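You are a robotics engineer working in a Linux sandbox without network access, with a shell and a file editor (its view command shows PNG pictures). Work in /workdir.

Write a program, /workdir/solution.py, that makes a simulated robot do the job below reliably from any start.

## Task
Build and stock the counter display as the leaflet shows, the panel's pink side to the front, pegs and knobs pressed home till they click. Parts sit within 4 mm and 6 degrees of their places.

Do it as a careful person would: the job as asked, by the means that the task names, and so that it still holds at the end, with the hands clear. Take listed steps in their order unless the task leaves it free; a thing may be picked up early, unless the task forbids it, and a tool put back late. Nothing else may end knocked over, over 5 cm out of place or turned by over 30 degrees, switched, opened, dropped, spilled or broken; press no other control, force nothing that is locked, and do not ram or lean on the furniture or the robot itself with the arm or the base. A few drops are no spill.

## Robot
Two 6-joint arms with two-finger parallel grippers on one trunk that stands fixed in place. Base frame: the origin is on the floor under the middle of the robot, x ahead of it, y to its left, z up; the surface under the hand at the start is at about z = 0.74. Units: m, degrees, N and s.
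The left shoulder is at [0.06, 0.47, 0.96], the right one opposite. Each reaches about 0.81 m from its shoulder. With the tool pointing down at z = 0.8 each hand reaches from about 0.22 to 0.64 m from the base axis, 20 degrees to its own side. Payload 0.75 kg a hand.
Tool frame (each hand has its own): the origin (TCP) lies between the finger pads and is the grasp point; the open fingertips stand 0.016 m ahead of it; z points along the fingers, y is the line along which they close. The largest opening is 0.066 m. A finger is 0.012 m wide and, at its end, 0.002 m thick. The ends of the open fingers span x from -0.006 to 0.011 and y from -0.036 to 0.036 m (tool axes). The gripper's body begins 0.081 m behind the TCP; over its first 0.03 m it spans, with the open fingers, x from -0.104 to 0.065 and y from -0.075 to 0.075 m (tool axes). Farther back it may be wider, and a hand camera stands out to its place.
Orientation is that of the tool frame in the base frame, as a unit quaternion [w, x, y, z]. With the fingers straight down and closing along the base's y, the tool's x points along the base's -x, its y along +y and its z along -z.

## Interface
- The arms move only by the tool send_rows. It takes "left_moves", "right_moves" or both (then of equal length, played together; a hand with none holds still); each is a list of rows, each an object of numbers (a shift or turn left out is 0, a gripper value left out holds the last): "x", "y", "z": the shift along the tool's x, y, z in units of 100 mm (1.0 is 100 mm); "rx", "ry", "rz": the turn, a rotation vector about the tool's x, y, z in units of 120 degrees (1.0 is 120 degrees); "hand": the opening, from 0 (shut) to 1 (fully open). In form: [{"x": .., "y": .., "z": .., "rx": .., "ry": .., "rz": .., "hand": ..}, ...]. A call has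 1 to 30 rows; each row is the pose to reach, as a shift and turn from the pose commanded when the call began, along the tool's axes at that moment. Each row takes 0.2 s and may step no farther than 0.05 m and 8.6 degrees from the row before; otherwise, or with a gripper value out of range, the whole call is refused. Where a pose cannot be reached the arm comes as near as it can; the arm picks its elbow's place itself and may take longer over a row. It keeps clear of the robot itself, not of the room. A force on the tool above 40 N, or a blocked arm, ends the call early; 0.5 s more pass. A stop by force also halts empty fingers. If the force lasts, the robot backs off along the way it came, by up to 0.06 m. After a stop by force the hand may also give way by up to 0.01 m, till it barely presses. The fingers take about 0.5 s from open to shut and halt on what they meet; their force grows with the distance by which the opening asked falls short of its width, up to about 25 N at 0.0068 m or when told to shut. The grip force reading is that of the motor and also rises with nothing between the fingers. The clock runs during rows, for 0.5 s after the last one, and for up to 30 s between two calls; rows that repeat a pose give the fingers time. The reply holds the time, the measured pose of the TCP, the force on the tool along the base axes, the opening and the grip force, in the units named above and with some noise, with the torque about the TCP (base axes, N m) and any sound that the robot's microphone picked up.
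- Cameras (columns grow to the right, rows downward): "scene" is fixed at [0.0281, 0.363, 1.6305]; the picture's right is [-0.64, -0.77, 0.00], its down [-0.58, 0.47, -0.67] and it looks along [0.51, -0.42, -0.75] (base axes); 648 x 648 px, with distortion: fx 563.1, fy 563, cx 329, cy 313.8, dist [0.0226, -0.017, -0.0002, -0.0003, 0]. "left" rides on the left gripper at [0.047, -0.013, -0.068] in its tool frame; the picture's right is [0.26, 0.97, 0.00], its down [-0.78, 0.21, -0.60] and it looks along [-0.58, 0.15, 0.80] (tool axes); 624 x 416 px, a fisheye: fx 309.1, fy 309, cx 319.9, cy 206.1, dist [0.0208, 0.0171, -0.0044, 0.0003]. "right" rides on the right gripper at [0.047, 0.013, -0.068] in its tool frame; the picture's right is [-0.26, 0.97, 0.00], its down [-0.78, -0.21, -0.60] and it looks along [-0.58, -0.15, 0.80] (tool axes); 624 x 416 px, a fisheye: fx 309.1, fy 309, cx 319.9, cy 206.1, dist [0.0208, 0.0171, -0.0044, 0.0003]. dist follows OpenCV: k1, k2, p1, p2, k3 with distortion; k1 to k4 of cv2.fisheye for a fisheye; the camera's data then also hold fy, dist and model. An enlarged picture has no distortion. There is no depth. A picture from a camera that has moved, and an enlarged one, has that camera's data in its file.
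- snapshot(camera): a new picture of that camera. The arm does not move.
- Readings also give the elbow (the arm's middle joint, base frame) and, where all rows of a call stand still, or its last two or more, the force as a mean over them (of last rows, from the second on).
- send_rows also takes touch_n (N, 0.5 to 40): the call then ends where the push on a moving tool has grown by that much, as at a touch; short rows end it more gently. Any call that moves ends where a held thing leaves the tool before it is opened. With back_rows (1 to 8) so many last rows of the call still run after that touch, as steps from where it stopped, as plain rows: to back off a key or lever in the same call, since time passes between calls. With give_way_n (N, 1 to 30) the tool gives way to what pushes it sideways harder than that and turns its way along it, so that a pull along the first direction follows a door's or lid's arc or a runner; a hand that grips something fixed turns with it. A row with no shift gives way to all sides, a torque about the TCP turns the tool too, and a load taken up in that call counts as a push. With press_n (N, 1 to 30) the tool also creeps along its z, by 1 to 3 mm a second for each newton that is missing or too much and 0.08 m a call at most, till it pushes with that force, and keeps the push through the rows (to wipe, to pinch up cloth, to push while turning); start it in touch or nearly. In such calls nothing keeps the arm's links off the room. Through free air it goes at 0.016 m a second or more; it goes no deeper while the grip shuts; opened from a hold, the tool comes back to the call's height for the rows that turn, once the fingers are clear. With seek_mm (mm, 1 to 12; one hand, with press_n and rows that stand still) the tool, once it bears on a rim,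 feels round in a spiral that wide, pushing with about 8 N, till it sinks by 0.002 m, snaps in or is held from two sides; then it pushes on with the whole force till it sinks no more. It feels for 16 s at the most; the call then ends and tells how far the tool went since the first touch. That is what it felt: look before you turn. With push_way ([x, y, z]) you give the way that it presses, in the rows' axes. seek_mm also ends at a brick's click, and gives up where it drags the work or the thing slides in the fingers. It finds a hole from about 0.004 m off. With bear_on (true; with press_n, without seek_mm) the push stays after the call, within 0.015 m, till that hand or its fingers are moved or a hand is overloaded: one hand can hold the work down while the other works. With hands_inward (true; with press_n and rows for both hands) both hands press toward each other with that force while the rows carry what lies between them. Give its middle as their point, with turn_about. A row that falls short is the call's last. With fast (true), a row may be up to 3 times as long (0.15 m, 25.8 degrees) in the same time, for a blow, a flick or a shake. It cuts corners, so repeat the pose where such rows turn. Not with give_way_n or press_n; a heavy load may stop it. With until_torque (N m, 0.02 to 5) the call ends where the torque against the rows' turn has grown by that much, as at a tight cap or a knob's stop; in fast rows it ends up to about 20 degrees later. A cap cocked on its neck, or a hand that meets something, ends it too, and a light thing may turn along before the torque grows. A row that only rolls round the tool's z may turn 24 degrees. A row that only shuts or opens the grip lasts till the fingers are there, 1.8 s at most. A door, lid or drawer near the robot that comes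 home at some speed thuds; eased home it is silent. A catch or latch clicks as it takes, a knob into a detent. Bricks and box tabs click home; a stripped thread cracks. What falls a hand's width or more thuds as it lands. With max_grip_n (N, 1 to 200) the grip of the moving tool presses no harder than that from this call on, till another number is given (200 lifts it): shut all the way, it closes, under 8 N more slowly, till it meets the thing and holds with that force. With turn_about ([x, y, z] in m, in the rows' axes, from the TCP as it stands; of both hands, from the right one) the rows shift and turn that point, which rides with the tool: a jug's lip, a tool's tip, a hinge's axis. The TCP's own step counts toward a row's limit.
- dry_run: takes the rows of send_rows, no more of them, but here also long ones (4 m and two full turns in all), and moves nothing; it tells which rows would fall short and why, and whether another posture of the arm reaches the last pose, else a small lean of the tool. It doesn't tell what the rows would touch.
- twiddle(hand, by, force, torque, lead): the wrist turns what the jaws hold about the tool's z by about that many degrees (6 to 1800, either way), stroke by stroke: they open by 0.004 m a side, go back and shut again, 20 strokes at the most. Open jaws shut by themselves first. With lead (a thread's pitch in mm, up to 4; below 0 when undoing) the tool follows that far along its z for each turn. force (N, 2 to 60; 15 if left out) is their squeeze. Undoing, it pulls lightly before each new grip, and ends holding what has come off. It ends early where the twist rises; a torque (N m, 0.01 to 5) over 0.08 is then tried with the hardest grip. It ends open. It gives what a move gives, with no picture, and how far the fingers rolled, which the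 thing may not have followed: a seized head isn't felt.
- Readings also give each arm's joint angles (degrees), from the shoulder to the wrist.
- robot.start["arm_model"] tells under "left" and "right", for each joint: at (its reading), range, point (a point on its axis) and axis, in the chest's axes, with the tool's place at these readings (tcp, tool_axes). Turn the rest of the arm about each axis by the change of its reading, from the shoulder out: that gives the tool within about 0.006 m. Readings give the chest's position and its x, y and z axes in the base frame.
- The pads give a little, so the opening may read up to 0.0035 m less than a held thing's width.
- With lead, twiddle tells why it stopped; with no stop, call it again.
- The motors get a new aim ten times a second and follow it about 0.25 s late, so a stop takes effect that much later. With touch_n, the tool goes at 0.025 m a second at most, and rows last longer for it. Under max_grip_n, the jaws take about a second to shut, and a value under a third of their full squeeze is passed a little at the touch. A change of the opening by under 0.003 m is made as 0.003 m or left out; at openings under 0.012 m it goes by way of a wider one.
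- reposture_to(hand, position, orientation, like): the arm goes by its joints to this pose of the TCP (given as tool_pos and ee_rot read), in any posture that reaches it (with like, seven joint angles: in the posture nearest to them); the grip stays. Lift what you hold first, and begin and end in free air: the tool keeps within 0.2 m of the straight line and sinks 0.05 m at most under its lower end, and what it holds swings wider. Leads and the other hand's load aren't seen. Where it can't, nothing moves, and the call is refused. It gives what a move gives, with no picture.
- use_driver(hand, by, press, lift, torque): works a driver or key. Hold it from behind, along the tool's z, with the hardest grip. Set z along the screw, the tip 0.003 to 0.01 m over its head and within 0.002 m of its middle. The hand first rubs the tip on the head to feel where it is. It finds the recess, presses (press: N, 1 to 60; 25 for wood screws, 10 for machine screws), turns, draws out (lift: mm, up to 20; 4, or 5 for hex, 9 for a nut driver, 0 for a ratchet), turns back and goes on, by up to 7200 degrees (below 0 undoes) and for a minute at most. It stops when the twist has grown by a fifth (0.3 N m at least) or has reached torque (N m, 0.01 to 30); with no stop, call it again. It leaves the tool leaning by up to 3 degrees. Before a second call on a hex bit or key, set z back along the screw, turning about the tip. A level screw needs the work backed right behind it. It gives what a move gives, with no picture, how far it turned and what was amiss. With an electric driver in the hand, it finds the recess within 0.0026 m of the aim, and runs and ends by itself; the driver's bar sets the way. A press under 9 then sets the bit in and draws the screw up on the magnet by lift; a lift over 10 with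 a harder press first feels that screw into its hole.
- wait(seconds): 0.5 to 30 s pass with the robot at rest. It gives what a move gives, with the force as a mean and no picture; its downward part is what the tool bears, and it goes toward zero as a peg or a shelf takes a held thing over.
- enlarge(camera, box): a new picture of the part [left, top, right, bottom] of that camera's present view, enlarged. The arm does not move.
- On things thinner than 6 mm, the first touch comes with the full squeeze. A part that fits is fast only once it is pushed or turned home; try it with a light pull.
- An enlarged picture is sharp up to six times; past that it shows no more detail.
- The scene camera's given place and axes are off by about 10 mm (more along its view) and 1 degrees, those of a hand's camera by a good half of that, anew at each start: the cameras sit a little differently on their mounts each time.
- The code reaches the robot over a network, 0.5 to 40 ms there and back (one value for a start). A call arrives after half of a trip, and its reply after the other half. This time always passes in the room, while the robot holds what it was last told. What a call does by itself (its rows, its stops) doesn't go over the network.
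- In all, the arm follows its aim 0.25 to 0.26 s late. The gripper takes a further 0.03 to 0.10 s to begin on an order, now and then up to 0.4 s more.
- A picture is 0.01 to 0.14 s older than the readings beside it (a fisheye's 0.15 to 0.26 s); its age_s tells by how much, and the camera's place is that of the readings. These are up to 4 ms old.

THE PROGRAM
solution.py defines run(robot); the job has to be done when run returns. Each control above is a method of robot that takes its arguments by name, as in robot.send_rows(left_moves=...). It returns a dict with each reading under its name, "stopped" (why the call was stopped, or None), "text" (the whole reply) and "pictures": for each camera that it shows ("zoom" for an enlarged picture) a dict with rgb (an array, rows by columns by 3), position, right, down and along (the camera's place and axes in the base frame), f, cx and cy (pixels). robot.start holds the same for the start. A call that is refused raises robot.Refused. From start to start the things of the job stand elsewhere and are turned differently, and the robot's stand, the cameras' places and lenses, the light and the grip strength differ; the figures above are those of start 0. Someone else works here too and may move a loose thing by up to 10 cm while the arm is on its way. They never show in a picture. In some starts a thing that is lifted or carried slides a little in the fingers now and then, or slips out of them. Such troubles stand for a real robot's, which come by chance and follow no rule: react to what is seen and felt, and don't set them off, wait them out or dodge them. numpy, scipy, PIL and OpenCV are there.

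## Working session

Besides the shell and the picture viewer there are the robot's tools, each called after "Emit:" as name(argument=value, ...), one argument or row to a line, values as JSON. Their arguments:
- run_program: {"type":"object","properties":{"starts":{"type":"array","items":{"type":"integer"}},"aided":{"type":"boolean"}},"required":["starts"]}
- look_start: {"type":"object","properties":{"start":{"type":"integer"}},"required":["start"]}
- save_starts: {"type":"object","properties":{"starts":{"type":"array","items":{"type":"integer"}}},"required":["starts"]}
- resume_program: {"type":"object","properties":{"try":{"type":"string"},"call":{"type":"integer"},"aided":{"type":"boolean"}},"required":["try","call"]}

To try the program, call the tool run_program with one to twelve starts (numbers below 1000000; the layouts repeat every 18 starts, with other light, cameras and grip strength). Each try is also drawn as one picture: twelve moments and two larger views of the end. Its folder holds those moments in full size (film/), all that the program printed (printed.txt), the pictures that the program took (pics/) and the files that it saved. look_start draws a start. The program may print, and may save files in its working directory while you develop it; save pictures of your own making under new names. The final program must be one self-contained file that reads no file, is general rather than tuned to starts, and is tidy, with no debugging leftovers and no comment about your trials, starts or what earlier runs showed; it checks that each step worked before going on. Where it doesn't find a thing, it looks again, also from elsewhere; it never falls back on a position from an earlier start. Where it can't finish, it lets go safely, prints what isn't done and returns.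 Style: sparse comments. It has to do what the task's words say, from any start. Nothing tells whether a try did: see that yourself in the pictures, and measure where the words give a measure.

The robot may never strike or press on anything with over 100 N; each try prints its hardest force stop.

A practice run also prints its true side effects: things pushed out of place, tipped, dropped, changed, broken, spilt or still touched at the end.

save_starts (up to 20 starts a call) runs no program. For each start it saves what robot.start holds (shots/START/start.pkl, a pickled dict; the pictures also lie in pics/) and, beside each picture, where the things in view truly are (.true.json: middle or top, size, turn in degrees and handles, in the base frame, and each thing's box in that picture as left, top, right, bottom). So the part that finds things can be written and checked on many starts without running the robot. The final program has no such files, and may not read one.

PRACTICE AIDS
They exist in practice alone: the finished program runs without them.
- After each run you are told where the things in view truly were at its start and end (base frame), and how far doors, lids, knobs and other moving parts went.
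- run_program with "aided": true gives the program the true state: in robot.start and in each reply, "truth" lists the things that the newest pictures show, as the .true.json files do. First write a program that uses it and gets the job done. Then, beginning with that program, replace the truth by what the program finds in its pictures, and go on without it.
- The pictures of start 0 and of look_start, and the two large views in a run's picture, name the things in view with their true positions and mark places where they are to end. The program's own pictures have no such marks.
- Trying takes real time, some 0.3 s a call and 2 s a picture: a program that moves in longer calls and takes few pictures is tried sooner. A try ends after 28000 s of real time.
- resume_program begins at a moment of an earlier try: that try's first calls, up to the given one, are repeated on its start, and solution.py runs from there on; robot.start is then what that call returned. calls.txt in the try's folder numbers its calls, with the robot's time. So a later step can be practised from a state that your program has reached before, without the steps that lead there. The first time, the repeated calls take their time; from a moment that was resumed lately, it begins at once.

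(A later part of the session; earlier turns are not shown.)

View /workdir/runs/002_start1/pics/000_scene.png

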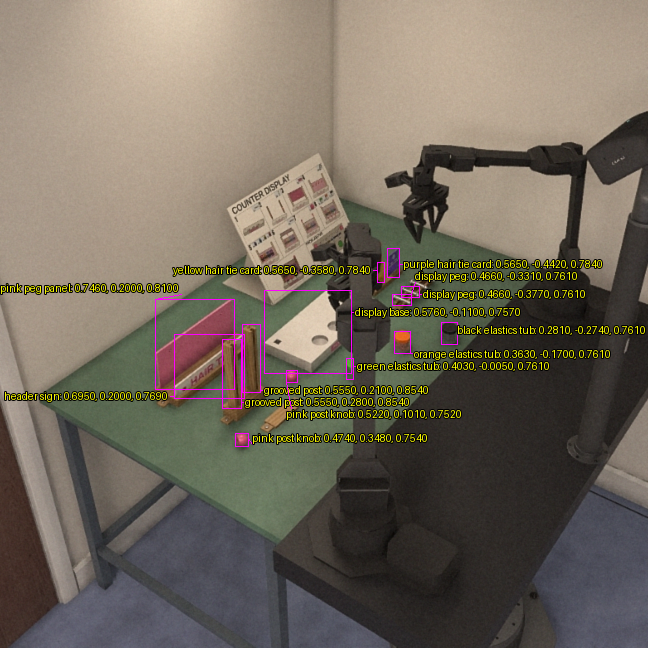

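```bash
cd /workdir; cat > tab.py <<'E'
import json,pickle,collections
rows=collections.defaultdict(list)
for s in range(18):
    seen={}
    for c in ['scene','left','right']:
        for t in json.load(open(f'shots/{s}/pics/000_{c}.true.json'))['things']:
            seen[(t['name'],tuple(t['centre']))]=t
    for t in seen.values(): rows[t['name']].append((s,t))
    d=pickle.load(open(f'shots/{s}/start.pkl','rb'))
    p=d['pictures']
    print(s,p['scene']['position'],p['scene']['along'],p['scene']['f'],p['scene']['rgb'].shape,p['left']['f'],p['left']['rgb'].shape,p['right']['f'],d['left_tool_pos'],d['right_tool_pos'],d['chest position'],d['arm_model']['left']['point'][1],d['arm_model']['right']['point'][1])
for n,l in rows.items():
    print(n)
    for s,t in l: print('  ',s,t['centre'],t['size'],t['yaw'],t['tilt'],{k:v for k,v in t.items() if k not in('name','centre','size','yaw','tilt','foot_top_z','box')})
E
python3 tab.py
```

```text
0 [0.0281 0.363  1.6305] [ 0.5142 -0.4239 -0.7456] 563.1 (648, 648, 3) 309.1 (416, 624, 3) 309.1 [0.3425, 0.0911, 1.0113] [0.4066, -0.3291, 1.0489] [0.0001, -0.0001, 0.9599] [0.06, 0.47, 0.0] [0.06, -0.47, 0.0]
1 [-0.5597  1.4234  2.1958] [ 0.4851 -0.6435 -0.5921] 883.2 (648, 648, 3) 309.1 (416, 624, 3) 309.1 [0.3424, 0.09, 1.0281] [0.3522, -0.2259, 1.0742] [-0.0001, 0.0001, 0.9601] [0.06, 0.47, 0.0] [0.06, -0.47, 0.0]
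2 [-0.1234 -0.0102  1.4874] [ 0.6096 -0.0739 -0.7892] 302.5 (648, 648, 3) 309.1 (416, 624, 3) 309.1 [0.3432, 0.0878, 1.0275] [0.3442, -0.2372, 1.008] [0.0, -0.0001, 0.96] [0.06, 0.47, 0.0] [0.06, -0.47, 0.0]
3 [0.2597 0.8643 1.5676] [ 0.2798 -0.7638 -0.5817] 883.2 (648, 648, 3) 309.1 (416, 624, 3) 309.1 [0.3679, 0.6636, 1.0438] [0.3667, -0.202, 1.0356] [0.0, -0.0002, 0.9601] [0.06, 0.47, 0.0] [0.06, -0.47, 0.0]
4 [0.1289 0.6677 1.4483] [ 0.4025 -0.6989 -0.5911] 582.6 (648, 648, 3) 309.1 (416, 624, 3) 309.1 [0.2827, 0.0642, 1.0667] [0.3096, -0.1714, 1.0568] [-0.0001, -0.0001, 0.9598] [0.06, 0.47, 0.0] [0.06, -0.47, 0.0]
5 [-0.5912  1.2497  2.3327] [ 0.5059 -0.5779 -0.6403] 883.2 (648, 648, 3) 309.1 (416, 624, 3) 309.1 [0.2742, 0.095, 1.0832] [0.3545, -0.2224, 1.0631] [0.0, 0.0, 0.9599] [0.06, 0.47, 0.0] [0.06, -0.47, 0.0]
6 [0.3257 0.6207 1.5275] [ 0.2448 -0.6839 -0.6873] 660.5 (648, 648, 3) 309.1 (416, 624, 3) 309.1 [0.276, 0.0894, 1.0526] [0.3942, -0.2299, 1.0183] [0.0002, 0.0, 0.9599] [0.06, 0.47, 0.0] [0.06, -0.47, 0.0]
7 [-0.13    0.7396  2.2832] [ 0.3899 -0.4618 -0.7966] 883.2 (648, 648, 3) 309.1 (416, 624, 3) 309.1 [0.283, 0.0646, 1.0652] [0.3878, -0.292, 1.0446] [0.0001, 0.0002, 0.9599] [0.06, 0.47, 0.0] [0.06, -0.47, 0.0]
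8 [-0.4284  1.2284  2.0543] [ 0.4799 -0.6252 -0.6155] 883.2 (648, 648, 3) 309.1 (416, 624, 3) 309.1 [0.3704, 0.6572, 1.0042] [0.4418, -0.2961, 1.0061] [0.0002, 0.0, 0.9601] [0.06, 0.47, 0.0] [0.06, -0.47, 0.0]
9 [ 0.2269 -0.587   1.724 ] [ 0.2738  0.4665 -0.8411] 516.6 (648, 648, 3) 309.1 (416, 624, 3) 309.1 [0.2836, 0.0619, 1.0628] [0.4062, -0.2559, 1.0267] [-0.0002, 0.0001, 0.96] [0.06, 0.47, 0.0] [0.06, -0.47, 0.0]
10 [ 0.1459 -0.5241  1.6592] [ 0.3306  0.4642 -0.8217] 585.3 (648, 648, 3) 309.1 (416, 624, 3) 309.1 [0.3436, 0.085, 0.9878] [0.3715, -0.2583, 1.0069] [-0.0001, 0.0, 0.9599] [0.06, 0.47, 0.0] [0.06, -0.47, 0.0]
11 [-0.3009  0.549   1.6345] [ 0.6706 -0.3669 -0.6447] 506.0 (648, 648, 3) 309.1 (416, 624, 3) 309.1 [0.3596, 0.673, 0.9732] [0.3133, -0.1647, 1.0593] [-0.0, 0.0, 0.96] [0.06, 0.47, 0.0] [0.06, -0.47, 0.0]
12 [-0.569   0.8716  1.9947] [ 0.6029 -0.5056 -0.6172] 883.2 (648, 648, 3) 309.1 (416, 624, 3) 309.1 [0.347, 0.071, 1.0185] [0.4142, -0.2924, 1.005] [-0.0001, -0.0, 0.9602] [0.06, 0.47, 0.0] [0.06, -0.47, 0.0]
13 [-0.1201  0.645   1.8539] [ 0.4593 -0.4773 -0.7492] 813.2 (648, 648, 3) 309.1 (416, 624, 3) 309.1 [0.339, 0.1028, 1.0051] [0.4208, -0.272, 1.0209] [0.0001, -0.0, 0.9601] [0.06, 0.47, 0.0] [0.06, -0.47, 0.0]
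14 [0.2498 0.4762 1.6701] [ 0.2932 -0.4913 -0.8201] 603.5 (648, 648, 3) 309.1 (416, 624, 3) 309.1 [0.3457, 0.0748, 1.0191] [0.3534, -0.2242, 1.0591] [0.0, -0.0, 0.96] [0.06, 0.47, 0.0] [0.06, -0.47, 0.0]
15 [0.0951 0.6159 1.4716] [ 0.4548 -0.6212 -0.6381] 612.8 (648, 648, 3) 309.1 (416, 624, 3) 309.1 [0.2776, 0.0852, 1.0809] [0.3422, -0.2413, 1.0852] [-0.0, -0.0001, 0.9601] [0.06, 0.47, 0.0] [0.06, -0.47, 0.0]
16 [-0.3805  0.7162  1.5682] [ 0.6584 -0.5147 -0.5492] 775.1 (648, 648, 3) 309.1 (416, 624, 3) 309.1 [0.3397, 0.1006, 1.0315] [0.3723, -0.1911, 1.0309] [-0.0, 0.0, 0.9601] [0.06, 0.47, 0.0] [0.06, -0.47, 0.0]
17 [ 0.1246 -0.4378  2.1799] [ 0.2963  0.2255 -0.9281] 668.6 (648, 648, 3) 309.1 (416, 624, 3) 309.1 [0.3427, 0.0888, 1.0208] [0.3534, -0.2238, 1.0162] [0.0001, 0.0001, 0.9601] [0.06, 0.47, 0.0] [0.06, -0.47, 0.0]
display base
   0 [0.605, -0.134, 0.757] [0.33, 0.15, 0.034] -91.0 0 {}
   1 [0.576, -0.11, 0.757] [0.33, 0.15, 0.034] -88.0 0 {}
   2 [0.587, -0.096, 0.757] [0.33, 0.15, 0.034] 92.0 0 {}
   3 [0.566, -0.106, 0.757] [0.33, 0.15, 0.034] -87.0 0 {}
   4 [0.416, -0.096, 0.757] [0.33, 0.15, 0.034] 19.0 0 {}
   5 [0.585, -0.051, 0.757] [0.33, 0.15, 0.034] -91.0 0 {}
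   6 [0.577, -0.071, 0.757] [0.33, 0.15, 0.034] 90.0 0 {}
   7 [0.593, -0.125, 0.757] [0.33, 0.15, 0.034] -93.0 0 {}
   8 [0.581, -0.136, 0.757] [0.33, 0.15, 0.034] -88.0 0 {}
   9 [0.64, -0.129, 0.757] [0.33, 0.15, 0.034] 98.0 0 {}
   10 [0.531, -0.116, 0.757] [0.33, 0.15, 0.034] 85.0 0 {}
   11 [0.354, -0.033, 0.757] [0.33, 0.15, 0.034] -180.0 0 {}
   12 [0.605, -0.123, 0.757] [0.33, 0.15, 0.034] -84.0 0 {}
   13 [0.547, -0.081, 0.757] [0.33, 0.15, 0.034] -74.0 0 {}
   14 [0.579, -0.111, 0.757] [0.33, 0.15, 0.034] -82.0 0 {}
   15 [0.585, -0.077, 0.757] [0.33, 0.15, 0.034] -89.0 0 {}
   16 [0.557, -0.015, 0.757] [0.33, 0.15, 0.034] -89.0 0 {}
   17 [0.581, -0.085, 0.757] [0.33, 0.15, 0.034] -90.0 0 {}
grooved post
   0 [0.555, 0.28, 0.854] [0.024, 0.022, 0.221] -180.0 0 {}
   0 [0.555, 0.21, 0.854] [0.024, 0.022, 0.221] -180.0 0 {}
   1 [0.555, 0.28, 0.854] [0.024, 0.022, 0.221] -180.0 0 {}
   1 [0.555, 0.21, 0.854] [0.024, 0.022, 0.221] -180.0 0 {}
   2 [0.555, 0.28, 0.854] [0.024, 0.022, 0.221] -180.0 0 {}
   2 [0.555, 0.21, 0.854] [0.024, 0.022, 0.221] -180.0 0 {}
   3 [0.555, 0.28, 0.854] [0.024, 0.022, 0.221] -180.0 0 {}
   3 [0.555, 0.21, 0.854] [0.024, 0.022, 0.221] -180.0 0 {}
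   4 [0.555, 0.28, 0.854] [0.024, 0.022, 0.221] -180.0 0 {}
   4 [0.555, 0.21, 0.854] [0.024, 0.022, 0.221] -180.0 0 {}
   5 [0.555, 0.28, 0.854] [0.024, 0.022, 0.221] -180.0 0 {}
   5 [0.555, 0.21, 0.854] [0.024, 0.022, 0.221] -180.0 0 {}
   6 [0.555, 0.28, 0.854] [0.024, 0.022, 0.221] -180.0 0 {}
   6 [0.555, 0.21, 0.854] [0.024, 0.022, 0.221] -180.0 0 {}
   7 [0.555, 0.28, 0.854] [0.024, 0.022, 0.221] -180.0 0 {}
   7 [0.555, 0.21, 0.854] [0.024, 0.022, 0.221] -180.0 0 {}
   8 [0.555, 0.28, 0.854] [0.024, 0.022, 0.221] -180.0 0 {}
   8 [0.555, 0.21, 0.854] [0.024, 0.022, 0.221] -180.0 0 {}
   9 [0.555, 0.28, 0.854] [0.024, 0.022, 0.221] -180.0 0 {}
   9 [0.555, 0.21, 0.854] [0.024, 0.022, 0.221] -180.0 0 {}
   10 [0.555, 0.28, 0.854] [0.024, 0.022, 0.221] -180.0 0 {}
   10 [0.555, 0.21, 0.854] [0.024, 0.022, 0.221] -180.0 0 {}
   11 [0.555, 0.28, 0.854] [0.024, 0.022, 0.221] -180.0 0 {}
   11 [0.555, 0.21, 0.854] [0.024, 0.022, 0.221] -180.0 0 {}
   12 [0.555, 0.28, 0.854] [0.024, 0.022, 0.221] -180.0 0 {}
   12 [0.555, 0.21, 0.854] [0.024, 0.022, 0.221] -180.0 0 {}
   13 [0.555, 0.28, 0.854] [0.024, 0.022, 0.221] -180.0 0 {}
   13 [0.555, 0.21, 0.854] [0.024, 0.022, 0.221] -180.0 0 {}
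   14 [0.555, 0.28, 0.854] [0.024, 0.022, 0.221] -180.0 0 {}
   14 [0.555, 0.21, 0.854] [0.024, 0.022, 0.221] -180.0 0 {}
   15 [0.555, 0.28, 0.854] [0.024, 0.022, 0.221] -180.0 0 {}
   15 [0.555, 0.21, 0.854] [0.024, 0.022, 0.221] -180.0 0 {}
   16 [0.555, 0.33, 0.854] [0.024, 0.022, 0.221] -180.0 0 {}
   16 [0.555, 0.26, 0.854] [0.024, 0.022, 0.221] -180.0 0 {}
   17 [0.555, 0.28, 0.854] [0.024, 0.022, 0.221] -180.0 0 {}
   17 [0.555, 0.21, 0.854] [0.024, 0.022, 0.221] -180.0 0 {}
pink peg panel
   0 [0.746, 0.2, 0.81] [0.273, 0.132, 0.005] -90.0 92 {}
   1 [0.746, 0.2, 0.81] [0.273, 0.132, 0.005] -90.0 92 {}
   2 [0.746, 0.2, 0.81] [0.273, 0.132, 0.005] -90.0 92 {}
   3 [0.746, 0.2, 0.81] [0.273, 0.132, 0.005] -90.0 92 {}
   4 [0.746, 0.2, 0.81] [0.273, 0.132, 0.005] -90.0 92 {}
   5 [0.746, 0.2, 0.81] [0.273, 0.132, 0.005] -90.0 92 {}
   6 [0.746, 0.2, 0.81] [0.273, 0.132, 0.005] -90.0 92 {}
   7 [0.746, 0.2, 0.81] [0.273, 0.132, 0.005] -90.0 92 {}
   8 [0.746, 0.2, 0.81] [0.273, 0.132, 0.005] -90.0 92 {}
   9 [0.746, 0.2, 0.81] [0.273, 0.132, 0.005] -90.0 92 {}
   10 [0.746, 0.2, 0.81] [0.273, 0.132, 0.005] -90.0 92 {}
   11 [0.746, 0.2, 0.81] [0.273, 0.132, 0.005] -90.0 92 {}
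   12 [0.746, 0.2, 0.81] [0.273, 0.132, 0.005] -90.0 92 {}
   13 [0.746, 0.2, 0.81] [0.273, 0.132, 0.005] -90.0 92 {}
   14 [0.746, 0.2, 0.81] [0.273, 0.132, 0.005] -90.0 92 {}
   15 [0.746, 0.2, 0.81] [0.273, 0.132, 0.005] -90.0 92 {}
   16 [0.746, 0.25, 0.81] [0.273, 0.132, 0.005] -90.0 92 {}
   17 [0.746, 0.2, 0.81] [0.273, 0.132, 0.005] -90.0 92 {}
header sign
   0 [0.695, 0.2, 0.769] [0.273, 0.005, 0.05] -90.0 0 {}
   1 [0.695, 0.2, 0.769] [0.273, 0.005, 0.05] -90.0 0 {}
   2 [0.695, 0.2, 0.769] [0.273, 0.005, 0.05] -90.0 0 {}
   3 [0.695, 0.2, 0.769] [0.273, 0.005, 0.05] -90.0 0 {}
   4 [0.695, 0.2, 0.769] [0.273, 0.005, 0.05] -90.0 0 {}
   5 [0.695, 0.2, 0.769] [0.273, 0.005, 0.05] -90.0 0 {}
   6 [0.695, 0.2, 0.769] [0.273, 0.005, 0.05] -90.0 0 {}
   7 [0.695, 0.2, 0.769] [0.273, 0.005, 0.05] -90.0 0 {}
   8 [0.695, 0.2, 0.769] [0.273, 0.005, 0.05] -90.0 0 {}
   9 [0.695, 0.2, 0.769] [0.273, 0.005, 0.05] -90.0 0 {}
   10 [0.695, 0.2, 0.769] [0.273, 0.005, 0.05] -90.0 0 {}
   11 [0.695, 0.2, 0.769] [0.273, 0.005, 0.05] -90.0 0 {}
   12 [0.695, 0.2, 0.769] [0.273, 0.005, 0.05] -90.0 0 {}
   13 [0.695, 0.2, 0.769] [0.273, 0.005, 0.05] -90.0 0 {}
   14 [0.695, 0.2, 0.769] [0.273, 0.005, 0.05] -90.0 0 {}
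   15 [0.695, 0.2, 0.769] [0.273, 0.005, 0.05] -90.0 0 {}
   16 [0.695, 0.25, 0.769] [0.273, 0.005, 0.05] -90.0 0 {}
   17 [0.695, 0.2, 0.769] [0.273, 0.005, 0.05] -90.0 0 {}
red hair tie card
   0 [0.625, -0.442, 0.784] [0.056, 0.01, 0.082] -90.0 0 {}
   1 [0.625, -0.442, 0.784] [0.056, 0.01, 0.082] -90.0 0 {}
   2 [0.625, -0.442, 0.784] [0.056, 0.01, 0.082] -90.0 0 {}
   3 [0.625, -0.442, 0.784] [0.056, 0.01, 0.082] -90.0 0 {}
   4 [0.625, -0.442, 0.784] [0.056, 0.01, 0.082] -90.0 0 {}
   5 [0.625, -0.442, 0.784] [0.056, 0.01, 0.082] -90.0 0 {}
   6 [0.625, -0.442, 0.784] [0.056, 0.01, 0.082] -90.0 0 {}
   7 [0.625, -0.442, 0.784] [0.056, 0.01, 0.082] -90.0 0 {}
   8 [0.625, -0.442, 0.784] [0.056, 0.01, 0.082] -90.0 0 {}
   9 [0.625, -0.442, 0.784] [0.056, 0.01, 0.082] -90.0 0 {}
   10 [0.625, -0.442, 0.784] [0.056, 0.01, 0.082] -90.0 0 {}
   11 [0.625, -0.442, 0.784] [0.056, 0.01, 0.082] -90.0 0 {}
   12 [0.625, -0.442, 0.784] [0.056, 0.01, 0.082] -90.0 0 {}
   13 [0.625, -0.442, 0.784] [0.056, 0.01, 0.082] -90.0 0 {}
   14 [0.625, -0.442, 0.784] [0.056, 0.01, 0.082] -90.0 0 {}
   15 [0.625, -0.442, 0.784] [0.056, 0.01, 0.082] -90.0 0 {}
   16 [0.625, -0.392, 0.784] [0.056, 0.01, 0.082] -90.0 0 {}
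   17 [0.625, -0.442, 0.784] [0.056, 0.01, 0.082] -90.0 0 {}
yellow hair tie card
   0 [0.565, -0.358, 0.784] [0.056, 0.01, 0.082] -90.0 0 {}
   1 [0.565, -0.358, 0.784] [0.056, 0.01, 0.082] -90.0 0 {}
   2 [0.565, -0.358, 0.784] [0.056, 0.01, 0.082] -90.0 0 {}
   3 [0.565, -0.358, 0.784] [0.056, 0.01, 0.082] -90.0 0 {}
   4 [0.565, -0.358, 0.784] [0.056, 0.01, 0.082] -90.0 0 {}
   5 [0.565, -0.358, 0.784] [0.056, 0.01, 0.082] -90.0 0 {}
   6 [0.565, -0.358, 0.784] [0.056, 0.01, 0.082] -90.0 0 {}
   7 [0.565, -0.358, 0.784] [0.056, 0.01, 0.082] -90.0 0 {}
   8 [0.565, -0.358, 0.784] [0.056, 0.01, 0.082] -90.0 0 {}
   9 [0.565, -0.358, 0.784] [0.056, 0.01, 0.082] -90.0 0 {}
   10 [0.565, -0.358, 0.784] [0.056, 0.01, 0.082] -90.0 0 {}
   11 [0.565, -0.358, 0.784] [0.056, 0.01, 0.082] -90.0 0 {}
   12 [0.565, -0.358, 0.784] [0.056, 0.01, 0.082] -90.0 0 {}
   13 [0.565, -0.358, 0.784] [0.056, 0.01, 0.082] -90.0 0 {}
   14 [0.565, -0.358, 0.784] [0.056, 0.01, 0.082] -90.0 0 {}
   15 [0.565, -0.358, 0.784] [0.056, 0.01, 0.082] -90.0 0 {}
   16 [0.565, -0.308, 0.784] [0.056, 0.01, 0.082] -90.0 0 {}
   17 [0.565, -0.358, 0.784] [0.056, 0.01, 0.082] -90.0 0 {}
blue hair tie card
   0 [0.625, -0.358, 0.784] [0.056, 0.01, 0.082] -90.0 0 {}
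   1 [0.625, -0.358, 0.784] [0.056, 0.01, 0.082] -90.0 0 {}
   2 [0.625, -0.358, 0.784] [0.056, 0.01, 0.082] -90.0 0 {}
   3 [0.625, -0.358, 0.784] [0.056, 0.01, 0.082] -90.0 0 {}
   4 [0.625, -0.358, 0.784] [0.056, 0.01, 0.082] -90.0 0 {}
   5 [0.625, -0.358, 0.784] [0.056, 0.01, 0.082] -90.0 0 {}
   6 [0.625, -0.358, 0.784] [0.056, 0.01, 0.082] -90.0 0 {}
   7 [0.625, -0.358, 0.784] [0.056, 0.01, 0.082] -90.0 0 {}
   8 [0.625, -0.358, 0.784] [0.056, 0.01, 0.082] -90.0 0 {}
   9 [0.625, -0.358, 0.784] [0.056, 0.01, 0.082] -90.0 0 {}
   10 [0.625, -0.358, 0.784] [0.056, 0.01, 0.082] -90.0 0 {}
   11 [0.625, -0.358, 0.784] [0.056, 0.01, 0.082] -90.0 0 {}
   12 [0.625, -0.358, 0.784] [0.056, 0.01, 0.082] -90.0 0 {}
   13 [0.625, -0.358, 0.784] [0.056, 0.01, 0.082] -90.0 0 {}
   14 [0.625, -0.358, 0.784] [0.056, 0.01, 0.082] -90.0 0 {}
   15 [0.625, -0.358, 0.784] [0.056, 0.01, 0.082] -90.0 0 {}
   16 [0.625, -0.308, 0.784] [0.056, 0.01, 0.082] -90.0 0 {}
   17 [0.625, -0.358, 0.784] [0.056, 0.01, 0.082] -90.0 0 {}
purple hair tie card
   0 [0.565, -0.442, 0.784] [0.056, 0.01, 0.082] -90.0 0 {}
   1 [0.565, -0.442, 0.784] [0.056, 0.01, 0.082] -90.0 0 {}
   2 [0.565, -0.442, 0.784] [0.056, 0.01, 0.082] -90.0 0 {}
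   3 [0.565, -0.442, 0.784] [0.056, 0.01, 0.082] -90.0 0 {}
   4 [0.565, -0.442, 0.784] [0.056, 0.01, 0.082] -90.0 0 {}
   5 [0.565, -0.442, 0.784] [0.056, 0.01, 0.082] -90.0 0 {}
   6 [0.565, -0.442, 0.784] [0.056, 0.01, 0.082] -90.0 0 {}
   7 [0.565, -0.442, 0.784] [0.056, 0.01, 0.082] -90.0 0 {}
   8 [0.565, -0.442, 0.784] [0.056, 0.01, 0.082] -90.0 0 {}
   9 [0.565, -0.442, 0.784] [0.056, 0.01, 0.082] -90.0 0 {}
   10 [0.565, -0.442, 0.784] [0.056, 0.01, 0.082] -90.0 0 {}
   11 [0.565, -0.442, 0.784] [0.056, 0.01, 0.082] -90.0 0 {}
   12 [0.565, -0.442, 0.784] [0.056, 0.01, 0.082] -90.0 0 {}
   13 [0.565, -0.442, 0.784] [0.056, 0.01, 0.082] -90.0 0 {}
   14 [0.565, -0.442, 0.784] [0.056, 0.01, 0.082] -90.0 0 {}
   15 [0.565, -0.442, 0.784] [0.056, 0.01, 0.082] -90.0 0 {}
   16 [0.565, -0.392, 0.784] [0.056, 0.01, 0.082] -90.0 0 {}
   17 [0.565, -0.442, 0.784] [0.056, 0.01, 0.082] -90.0 0 {}
black elastics tub
   0 [0.466, 0.053, 0.761] [0.042, 0.042, 0.042] 86.0 0 {}
   1 [0.281, -0.274, 0.761] [0.042, 0.042, 0.042] -179.0 0 {}
   2 [0.367, -0.21, 0.761] [0.042, 0.042, 0.042] 113.0 0 {}
   3 [0.41, -0.153, 0.761] [0.042, 0.042, 0.042] 78.0 0 {}
   4 [0.659, -0.135, 0.761] [0.042, 0.042, 0.042] -161.0 0 {}
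   5 [0.337, 0.014, 0.761] [0.042, 0.042, 0.042] 135.0 0 {}
   6 [0.393, 0.206, 0.761] [0.042, 0.042, 0.042] 9.0 0 {}
   7 [0.414, -0.186, 0.761] [0.042, 0.042, 0.042] -135.0 0 {}
   8 [0.612, 0.084, 0.761] [0.042, 0.042, 0.042] -1.0 0 {}
   9 [0.516, 0.097, 0.761] [0.042, 0.042, 0.042] -58.0 0 {}
   10 [0.36, -0.265, 0.761] [0.042, 0.042, 0.042] -139.0 0 {}
   11 [0.362, 0.131, 0.761] [0.042, 0.042, 0.042] 100.0 0 {}
   12 [0.421, -0.162, 0.761] [0.042, 0.042, 0.042] 88.0 0 {}
   13 [0.348, -0.373, 0.761] [0.042, 0.042, 0.042] 83.0 0 {}
   14 [0.321, -0.28, 0.761] [0.042, 0.042, 0.042] 93.0 0 {}
   15 [0.37, 0.037, 0.761] [0.042, 0.042, 0.042] -49.0 0 {}
   16 [0.428, 0.07, 0.761] [0.042, 0.042, 0.042] -54.0 0 {}
   17 [0.723, -0.232, 0.761] [0.042, 0.042, 0.042] -128.0 0 {}
orange elastics tub
   0 [0.322, -0.303, 0.761] [0.042, 0.042, 0.042] 94.0 0 {}
   1 [0.363, -0.17, 0.761] [0.042, 0.042, 0.042] -69.0 0 {}
   2 [0.333, -0.005, 0.761] [0.042, 0.042, 0.042] -173.0 0 {}
   3 [0.589, 0.129, 0.761] [0.042, 0.042, 0.042] -105.0 0 {}
   4 [0.388, 0.1, 0.761] [0.042, 0.042, 0.042] 110.0 0 {}
   5 [0.682, -0.354, 0.761] [0.042, 0.042, 0.042] 120.0 0 {}
   6 [0.376, -0.051, 0.761] [0.042, 0.042, 0.042] 50.0 0 {}
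   7 [0.426, -0.077, 0.761] [0.042, 0.042, 0.042] 47.0 0 {}
   8 [0.452, -0.024, 0.761] [0.042, 0.042, 0.042] -113.0 0 {}
   9 [0.503, -0.26, 0.761] [0.042, 0.042, 0.042] -177.0 0 {}
   10 [0.381, -0.408, 0.761] [0.042, 0.042, 0.042] 151.0 0 {}
   11 [0.392, -0.16, 0.761] [0.042, 0.042, 0.042] 13.0 0 {}
   12 [0.455, -0.254, 0.761] [0.042, 0.042, 0.042] -89.0 0 {}
   13 [0.344, -0.209, 0.761] [0.042, 0.042, 0.042] -3.0 0 {}
   14 [0.714, -0.351, 0.761] [0.042, 0.042, 0.042] -6.0 0 {}
   15 [0.366, -0.358, 0.761] [0.042, 0.042, 0.042] 14.0 0 {}
   16 [0.351, 0.0, 0.761] [0.042, 0.042, 0.042] 4.0 0 {}
   17 [0.36, -0.066, 0.761] [0.042, 0.042, 0.042] -84.0 0 {}
green elastics tub
   0 [0.43, -0.168, 0.761] [0.042, 0.042, 0.042] 79.0 0 {}
   1 [0.403, -0.005, 0.761] [0.042, 0.042, 0.042] -31.0 0 {}
   2 [0.455, 0.006, 0.761] [0.042, 0.042, 0.042] -105.0 0 {}
   3 [0.328, -0.154, 0.761] [0.042, 0.042, 0.042] -139.0 0 {}
   4 [0.541, 0.079, 0.761] [0.042, 0.042, 0.042] -23.0 0 {}
   5 [0.339, 0.194, 0.761] [0.042, 0.042, 0.042] 75.0 0 {}
   6 [0.393, 0.123, 0.761] [0.042, 0.042, 0.042] -21.0 0 {}
   7 [0.57, 0.105, 0.761] [0.042, 0.042, 0.042] 68.0 0 {}
   8 [0.398, 0.326, 0.761] [0.042, 0.042, 0.042] -108.0 0 {}
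   9 [0.375, -0.324, 0.761] [0.042, 0.042, 0.042] 89.0 0 {}
   10 [0.398, 0.005, 0.761] [0.042, 0.042, 0.042] 162.0 0 {}
   11 [0.615, 0.18, 0.761] [0.042, 0.042, 0.042] 121.0 0 {}
   12 [0.296, -0.088, 0.761] [0.042, 0.042, 0.042] -178.0 0 {}
   13 [0.358, -0.065, 0.761] [0.042, 0.042, 0.042] -90.0 0 {}
   14 [0.337, 0.09, 0.761] [0.042, 0.042, 0.042] 44.0 0 {}
   15 [0.373, -0.049, 0.761] [0.042, 0.042, 0.042] 169.0 0 {}
   16 [0.345, -0.297, 0.761] [0.042, 0.042, 0.042] -43.0 0 {}
   17 [0.376, 0.312, 0.761] [0.042, 0.042, 0.042] 134.0 0 {}
pink post knob
   0 [0.505, 0.294, 0.752] [0.028, 0.028, 0.025] -87.0 158 {}
   0 [0.532, 0.142, 0.754] [0.028, 0.028, 0.025] 82.0 96 {}
   1 [0.474, 0.348, 0.754] [0.028, 0.028, 0.025] -40.0 96 {}
   1 [0.522, 0.101, 0.752] [0.028, 0.028, 0.025] 23.0 0 {}
   2 [0.461, 0.35, 0.752] [0.028, 0.028, 0.025] -140.0 0 {}
   2 [0.457, 0.2, 0.76] [0.028, 0.028, 0.025] -107.0 0 {}
   3 [0.46, 0.248, 0.76] [0.028, 0.028, 0.025] -90.0 0 {}
   3 [0.361, 0.002, 0.752] [0.028, 0.028, 0.025] 44.0 0 {}
   4 [0.479, 0.28, 0.756] [0.028, 0.028, 0.025] -3.0 21 {}
   4 [0.45, 0.068, 0.752] [0.028, 0.028, 0.025] -13.0 0 {}
   5 [0.444, 0.238, 0.76] [0.028, 0.028, 0.025] 45.0 0 {}
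   5 [0.416, 0.014, 0.752] [0.028, 0.028, 0.025] 173.0 0 {}
   6 [0.46, 0.248, 0.76] [0.028, 0.028, 0.025] -90.0 0 {}
   6 [0.427, 0.019, 0.752] [0.028, 0.028, 0.025] 119.0 0 {}
   7 [0.457, 0.251, 0.76] [0.028, 0.028, 0.025] -91.0 0 {}
   7 [0.457, 0.197, 0.76] [0.028, 0.028, 0.025] -93.0 0 {}
   8 [0.45, 0.242, 0.76] [0.028, 0.028, 0.025] -169.0 0 {}
   8 [0.455, 0.185, 0.76] [0.028, 0.028, 0.025] -163.0 0 {}
   9 [0.402, 0.293, 0.752] [0.028, 0.028, 0.025] 83.0 0 {}
   9 [0.458, 0.104, 0.752] [0.028, 0.028, 0.025] -138.0 158 {}
   10 [0.46, 0.248, 0.76] [0.028, 0.028, 0.025] -90.0 0 {}
   10 [0.327, 0.016, 0.752] [0.028, 0.028, 0.025] -31.0 0 {}
   11 [0.504, 0.343, 0.754] [0.028, 0.028, 0.025] 42.0 96 {}
   11 [0.464, 0.235, 0.76] [0.028, 0.028, 0.025] 71.0 0 {}
   12 [0.348, 0.211, 0.752] [0.028, 0.028, 0.025] 81.0 0 {}
   12 [0.459, 0.196, 0.76] [0.028, 0.028, 0.025] -94.0 0 {}
   13 [0.378, 0.301, 0.752] [0.028, 0.028, 0.025] -71.0 0 {}
   13 [0.443, 0.202, 0.76] [0.028, 0.028, 0.025] 103.0 0 {}
   14 [0.466, 0.296, 0.755] [0.028, 0.028, 0.025] -70.0 18 {}
   14 [0.589, 0.119, 0.752] [0.028, 0.028, 0.025] 162.0 0 {}
   15 [0.45, 0.326, 0.752] [0.028, 0.028, 0.025] 81.0 0 {}
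   15 [0.443, 0.246, 0.76] [0.028, 0.028, 0.025] -62.0 0 {}
   16 [0.446, 0.381, 0.752] [0.028, 0.028, 0.025] -178.0 0 {}
   16 [0.456, 0.18, 0.752] [0.028, 0.028, 0.025] -132.0 0 {}
   17 [0.46, 0.248, 0.76] [0.028, 0.028, 0.025] -90.0 0 {}
   17 [0.444, 0.078, 0.752] [0.028, 0.028, 0.025] 52.0 0 {}
display peg
   0 [0.466, -0.331, 0.761] [0.019, 0.019, 0.06] -90.0 90 {}
   0 [0.466, -0.377, 0.761] [0.019, 0.019, 0.06] -90.0 90 {}
   1 [0.466, -0.331, 0.761] [0.019, 0.019, 0.06] -90.0 90 {}
   1 [0.466, -0.377, 0.761] [0.019, 0.019, 0.06] -90.0 90 {}
   2 [0.466, -0.331, 0.761] [0.019, 0.019, 0.06] -90.0 90 {}
   2 [0.466, -0.377, 0.761] [0.019, 0.019, 0.06] -90.0 90 {}
   3 [0.466, -0.331, 0.761] [0.019, 0.019, 0.06] -90.0 90 {}
   3 [0.466, -0.377, 0.761] [0.019, 0.019, 0.06] -90.0 90 {}
   4 [0.466, -0.331, 0.761] [0.019, 0.019, 0.06] -90.0 90 {}
   4 [0.466, -0.377, 0.761] [0.019, 0.019, 0.06] -90.0 90 {}
   5 [0.466, -0.331, 0.761] [0.019, 0.019, 0.06] -90.0 90 {}
   5 [0.466, -0.377, 0.761] [0.019, 0.019, 0.06] -90.0 90 {}
   6 [0.466, -0.331, 0.761] [0.019, 0.019, 0.06] -90.0 90 {}
   6 [0.466, -0.377, 0.761] [0.019, 0.019, 0.06] -90.0 90 {}
   7 [0.466, -0.331, 0.761] [0.019, 0.019, 0.06] -90.0 90 {}
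   7 [0.466, -0.377, 0.761] [0.019, 0.019, 0.06] -90.0 90 {}
   8 [0.466, -0.331, 0.761] [0.019, 0.019, 0.06] -90.0 90 {}
   8 [0.466, -0.377, 0.761] [0.019, 0.019, 0.06] -90.0 90 {}
   9 [0.466, -0.331, 0.761] [0.019, 0.019, 0.06] -90.0 90 {}
   9 [0.466, -0.377, 0.761] [0.019, 0.019, 0.06] -90.0 90 {}
   10 [0.466, -0.331, 0.761] [0.019, 0.019, 0.06] -90.0 90 {}
   10 [0.466, -0.377, 0.761] [0.019, 0.019, 0.06] -90.0 90 {}
   11 [0.466, -0.331, 0.761] [0.019, 0.019, 0.06] -90.0 90 {}
   11 [0.466, -0.377, 0.761] [0.019, 0.019, 0.06] -90.0 90 {}
   12 [0.466, -0.331, 0.761] [0.019, 0.019, 0.06] -90.0 90 {}
   12 [0.466, -0.377, 0.761] [0.019, 0.019, 0.06] -90.0 90 {}
   13 [0.466, -0.331, 0.761] [0.019, 0.019, 0.06] -90.0 90 {}
   13 [0.466, -0.377, 0.761] [0.019, 0.019, 0.06] -90.0 90 {}
   14 [0.466, -0.331, 0.761] [0.019, 0.019, 0.06] -90.0 90 {}
   14 [0.466, -0.377, 0.761] [0.019, 0.019, 0.06] -90.0 90 {}
   15 [0.466, -0.331, 0.761] [0.019, 0.019, 0.06] -90.0 90 {}
   15 [0.466, -0.377, 0.761] [0.019, 0.019, 0.06] -90.0 90 {}
   16 [0.466, -0.281, 0.761] [0.019, 0.019, 0.06] -90.0 90 {}
   16 [0.466, -0.327, 0.761] [0.019, 0.019, 0.06] -90.0 90 {}
   17 [0.466, -0.331, 0.761] [0.019, 0.019, 0.06] -90.0 90 {}
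   17 [0.466, -0.377, 0.761] [0.019, 0.019, 0.06] -90.0 90 {}
```

```bash
cd /workdir; mkdir -p v; cat > mont.py <<'E'
import sys,cv2,numpy as np
def mont(files,out,cols,scale=1.0,labels=None):
    ims=[cv2.imread(f) if isinstance(f,str) else f for f in files]
    ims=[cv2.resize(i,None,fx=scale,fy=scale,interpolation=cv2.INTER_AREA if scale<1 else cv2.INTER_CUBIC) for i in ims]
    h=max(i.shape[0] for i in ims);w=max(i.shape[1] for i in ims)
    rows=(len(ims)+cols-1)//cols
    o=np.zeros((rows*h,cols*w,3),np.uint8)
    for k,i in enumerate(ims):
        y,x=(k//cols)*h,(k%cols)*w
        o[y:y+i.shape[0],x:x+i.shape[1]]=i
        t=labels[k] if labels else (files[k][-22:] if isinstance(files[k],str) else str(k))
        cv2.putText(o,t,(x+3,y+14),0,0.45,(0,255,255),1)
    cv2.imwrite(out,o)
if __name__=='__main__':
    mont(sys.argv[4:],sys.argv[1],int(sys.argv[2]),float(sys.argv[3]))
E
python3 mont.py v/a.png 3 0.9 shots/{0,2,3,4,5,6}/pics/000_scene.png; python3 mont.py v/b.png 3 0.9 shots/{7,8,9,10,11,12}/pics/000_scene.png;  python3 mont.py v/c.png 3 0.9 shots/{13,14,15,16,17,1}/pics/000_scene.png
```

```text
(no output)
```

View /workdir/v/a.png

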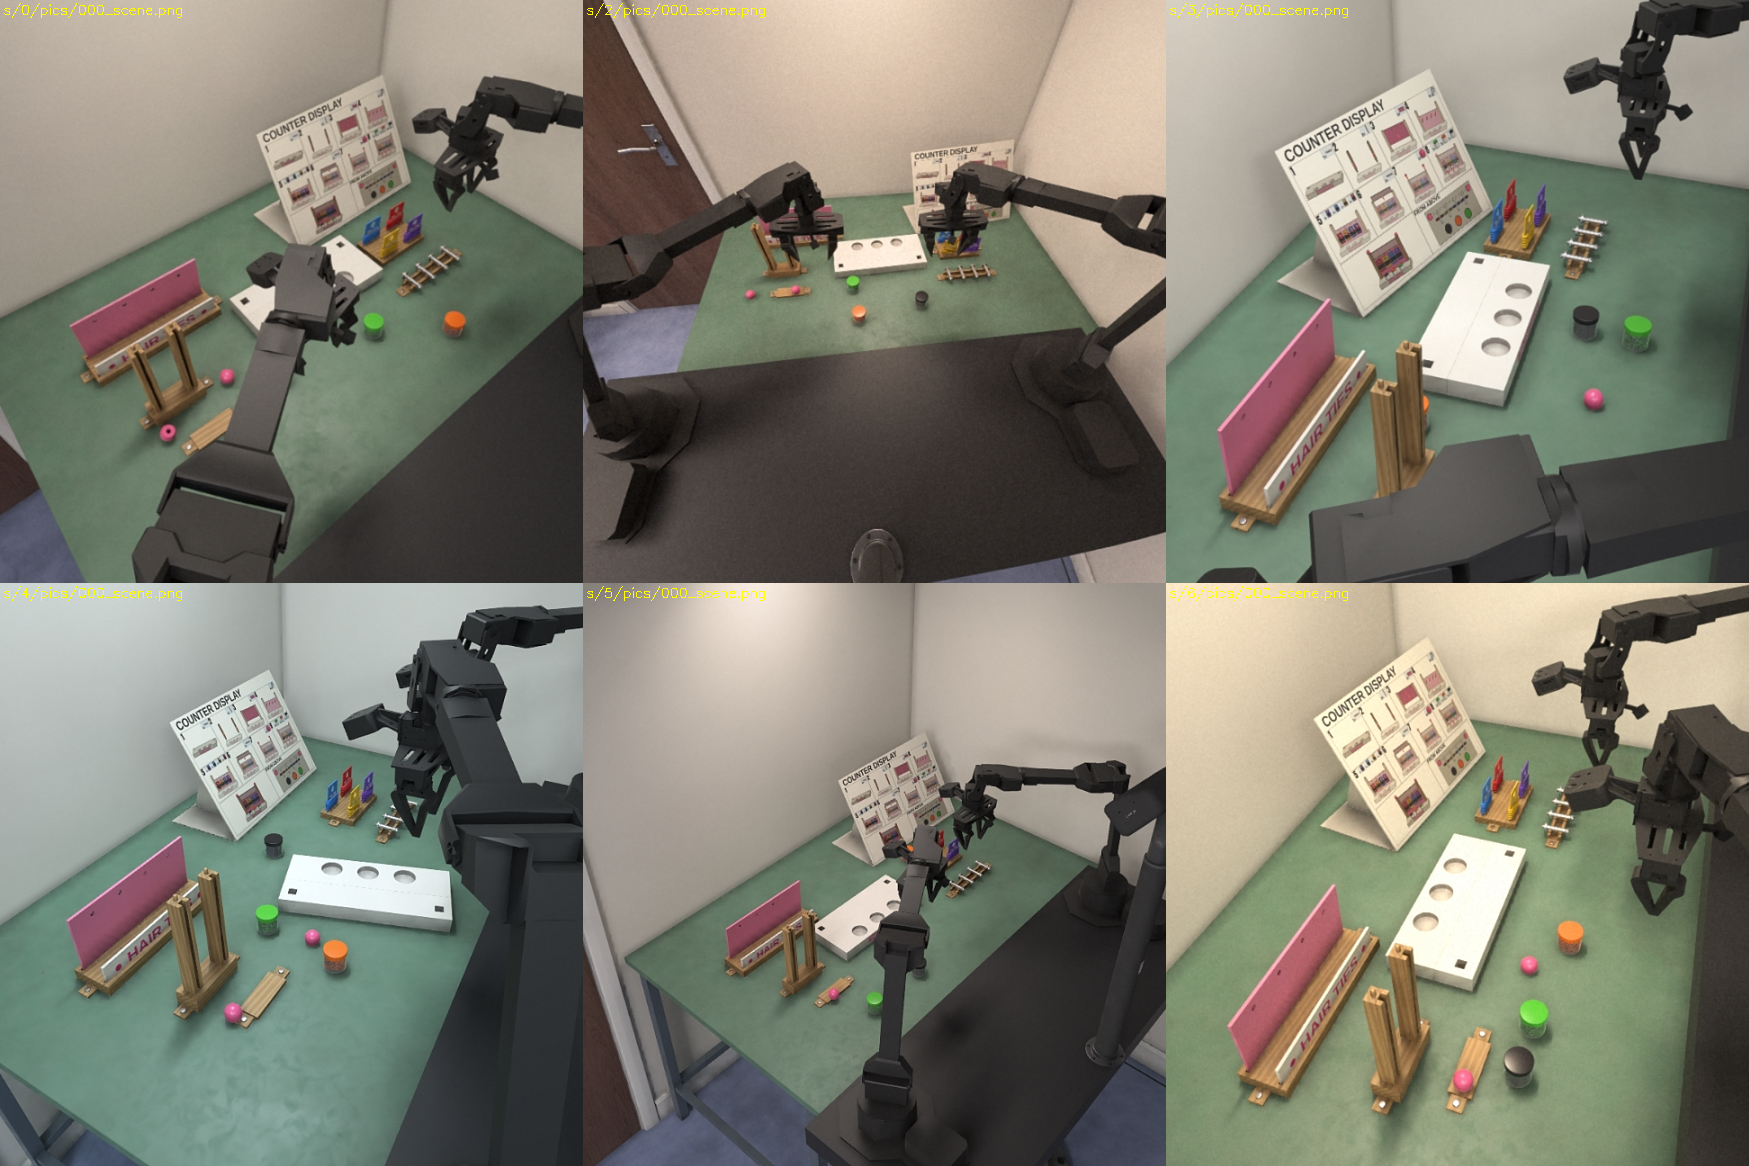

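View /workdir/v/b.png

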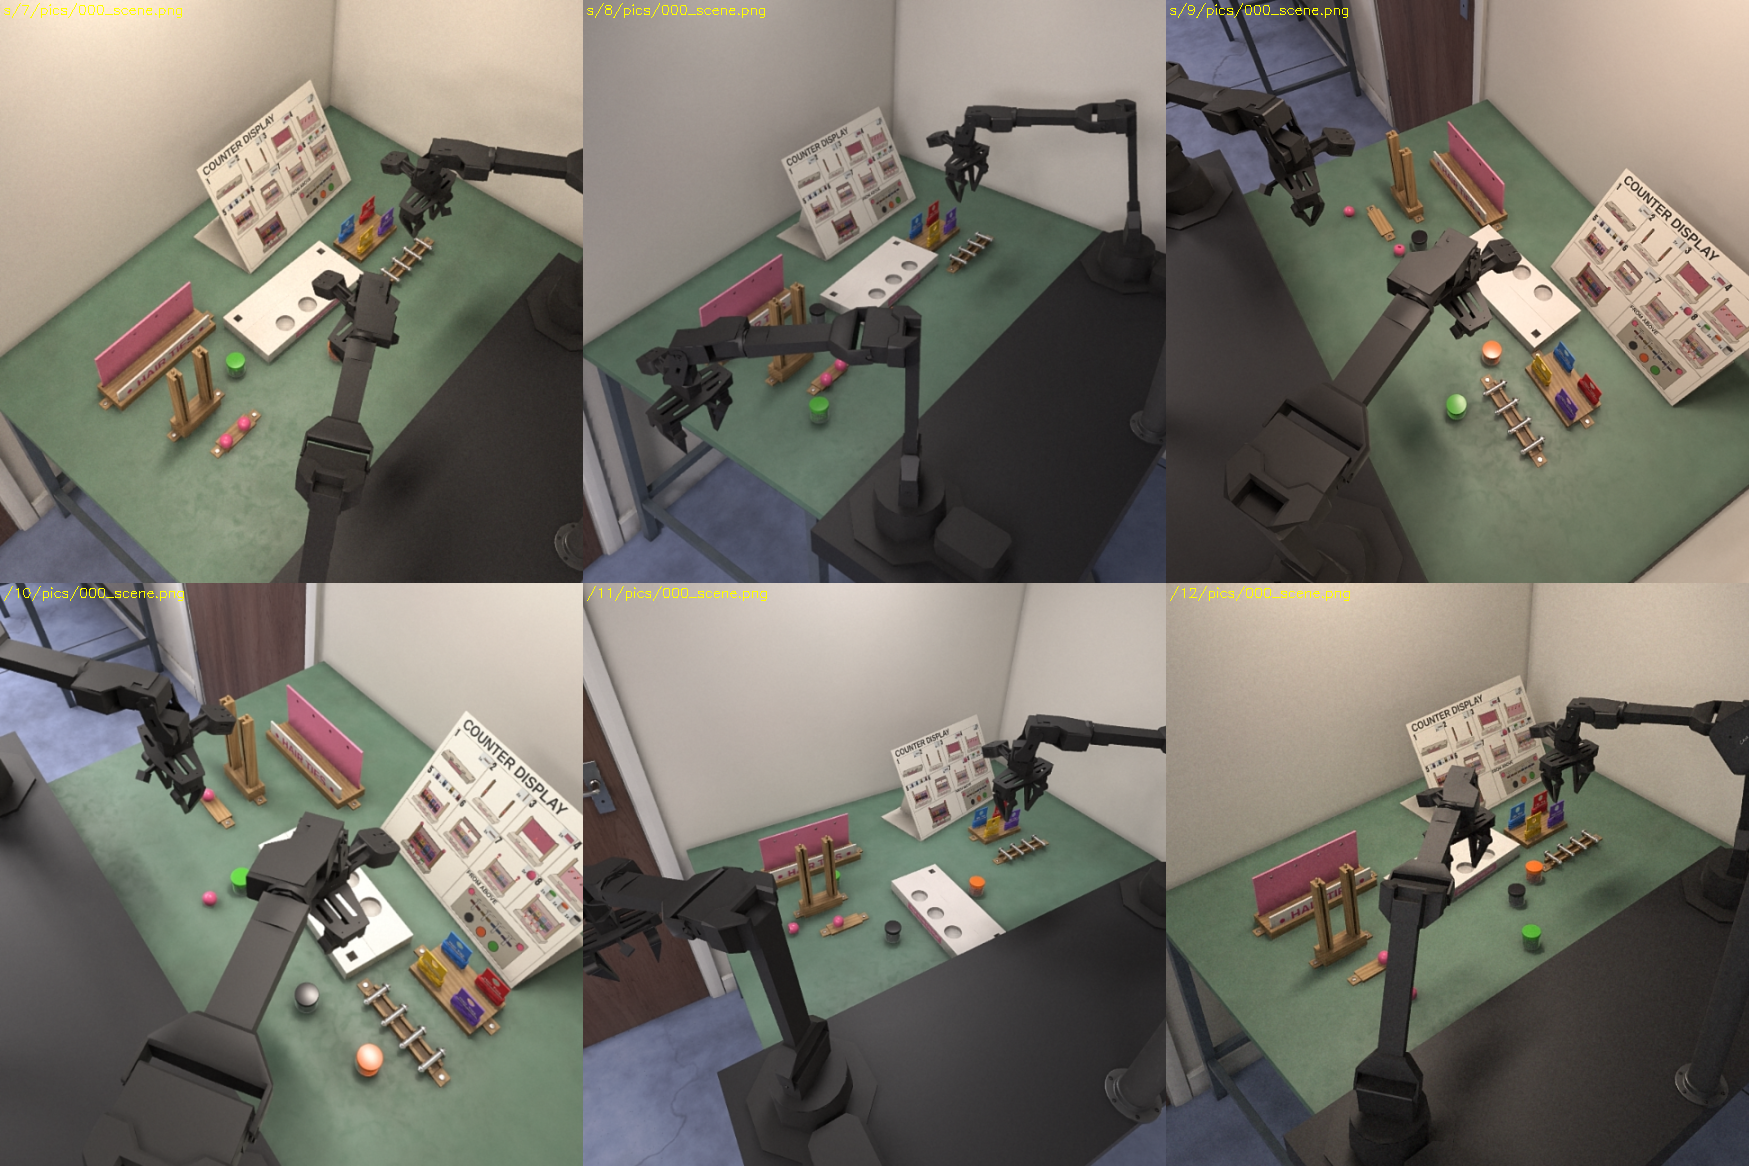

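```bash
cd /workdir; cat > solution.py <<'E'
import numpy as np, pickle, time
from PIL import Image
def run(robot):
    s=robot.start
    print([k for k in dir(robot) if not k.startswith('_')])
    print(s.get('truth'))
    def z(cam,box):
        t=time.time()
        r=robot.enlarge(camera=cam,box=box)
        print(cam,box,{k:(v if k!='rgb' else v.shape) for k,v in r['pictures']['zoom'].items()}, list(r['pictures']),time.time()-t)
        print(r['text'])
        return r
    z('scene',[1150-1166+60,0,1150-1166+420,360])
    z('scene',[120,80,250,210])
    z('scene',[220,80,350,210])
    z('scene',[150,190,280,320])
    z('scene',[250,170,380,300])
    z('scene',[340,180,500,340])
    z('scene',[240,270,440,470])
    z('scene',[200,360,310,470])
    z('scene',[40,320,260,600])
E
```

```text
(no output)
```

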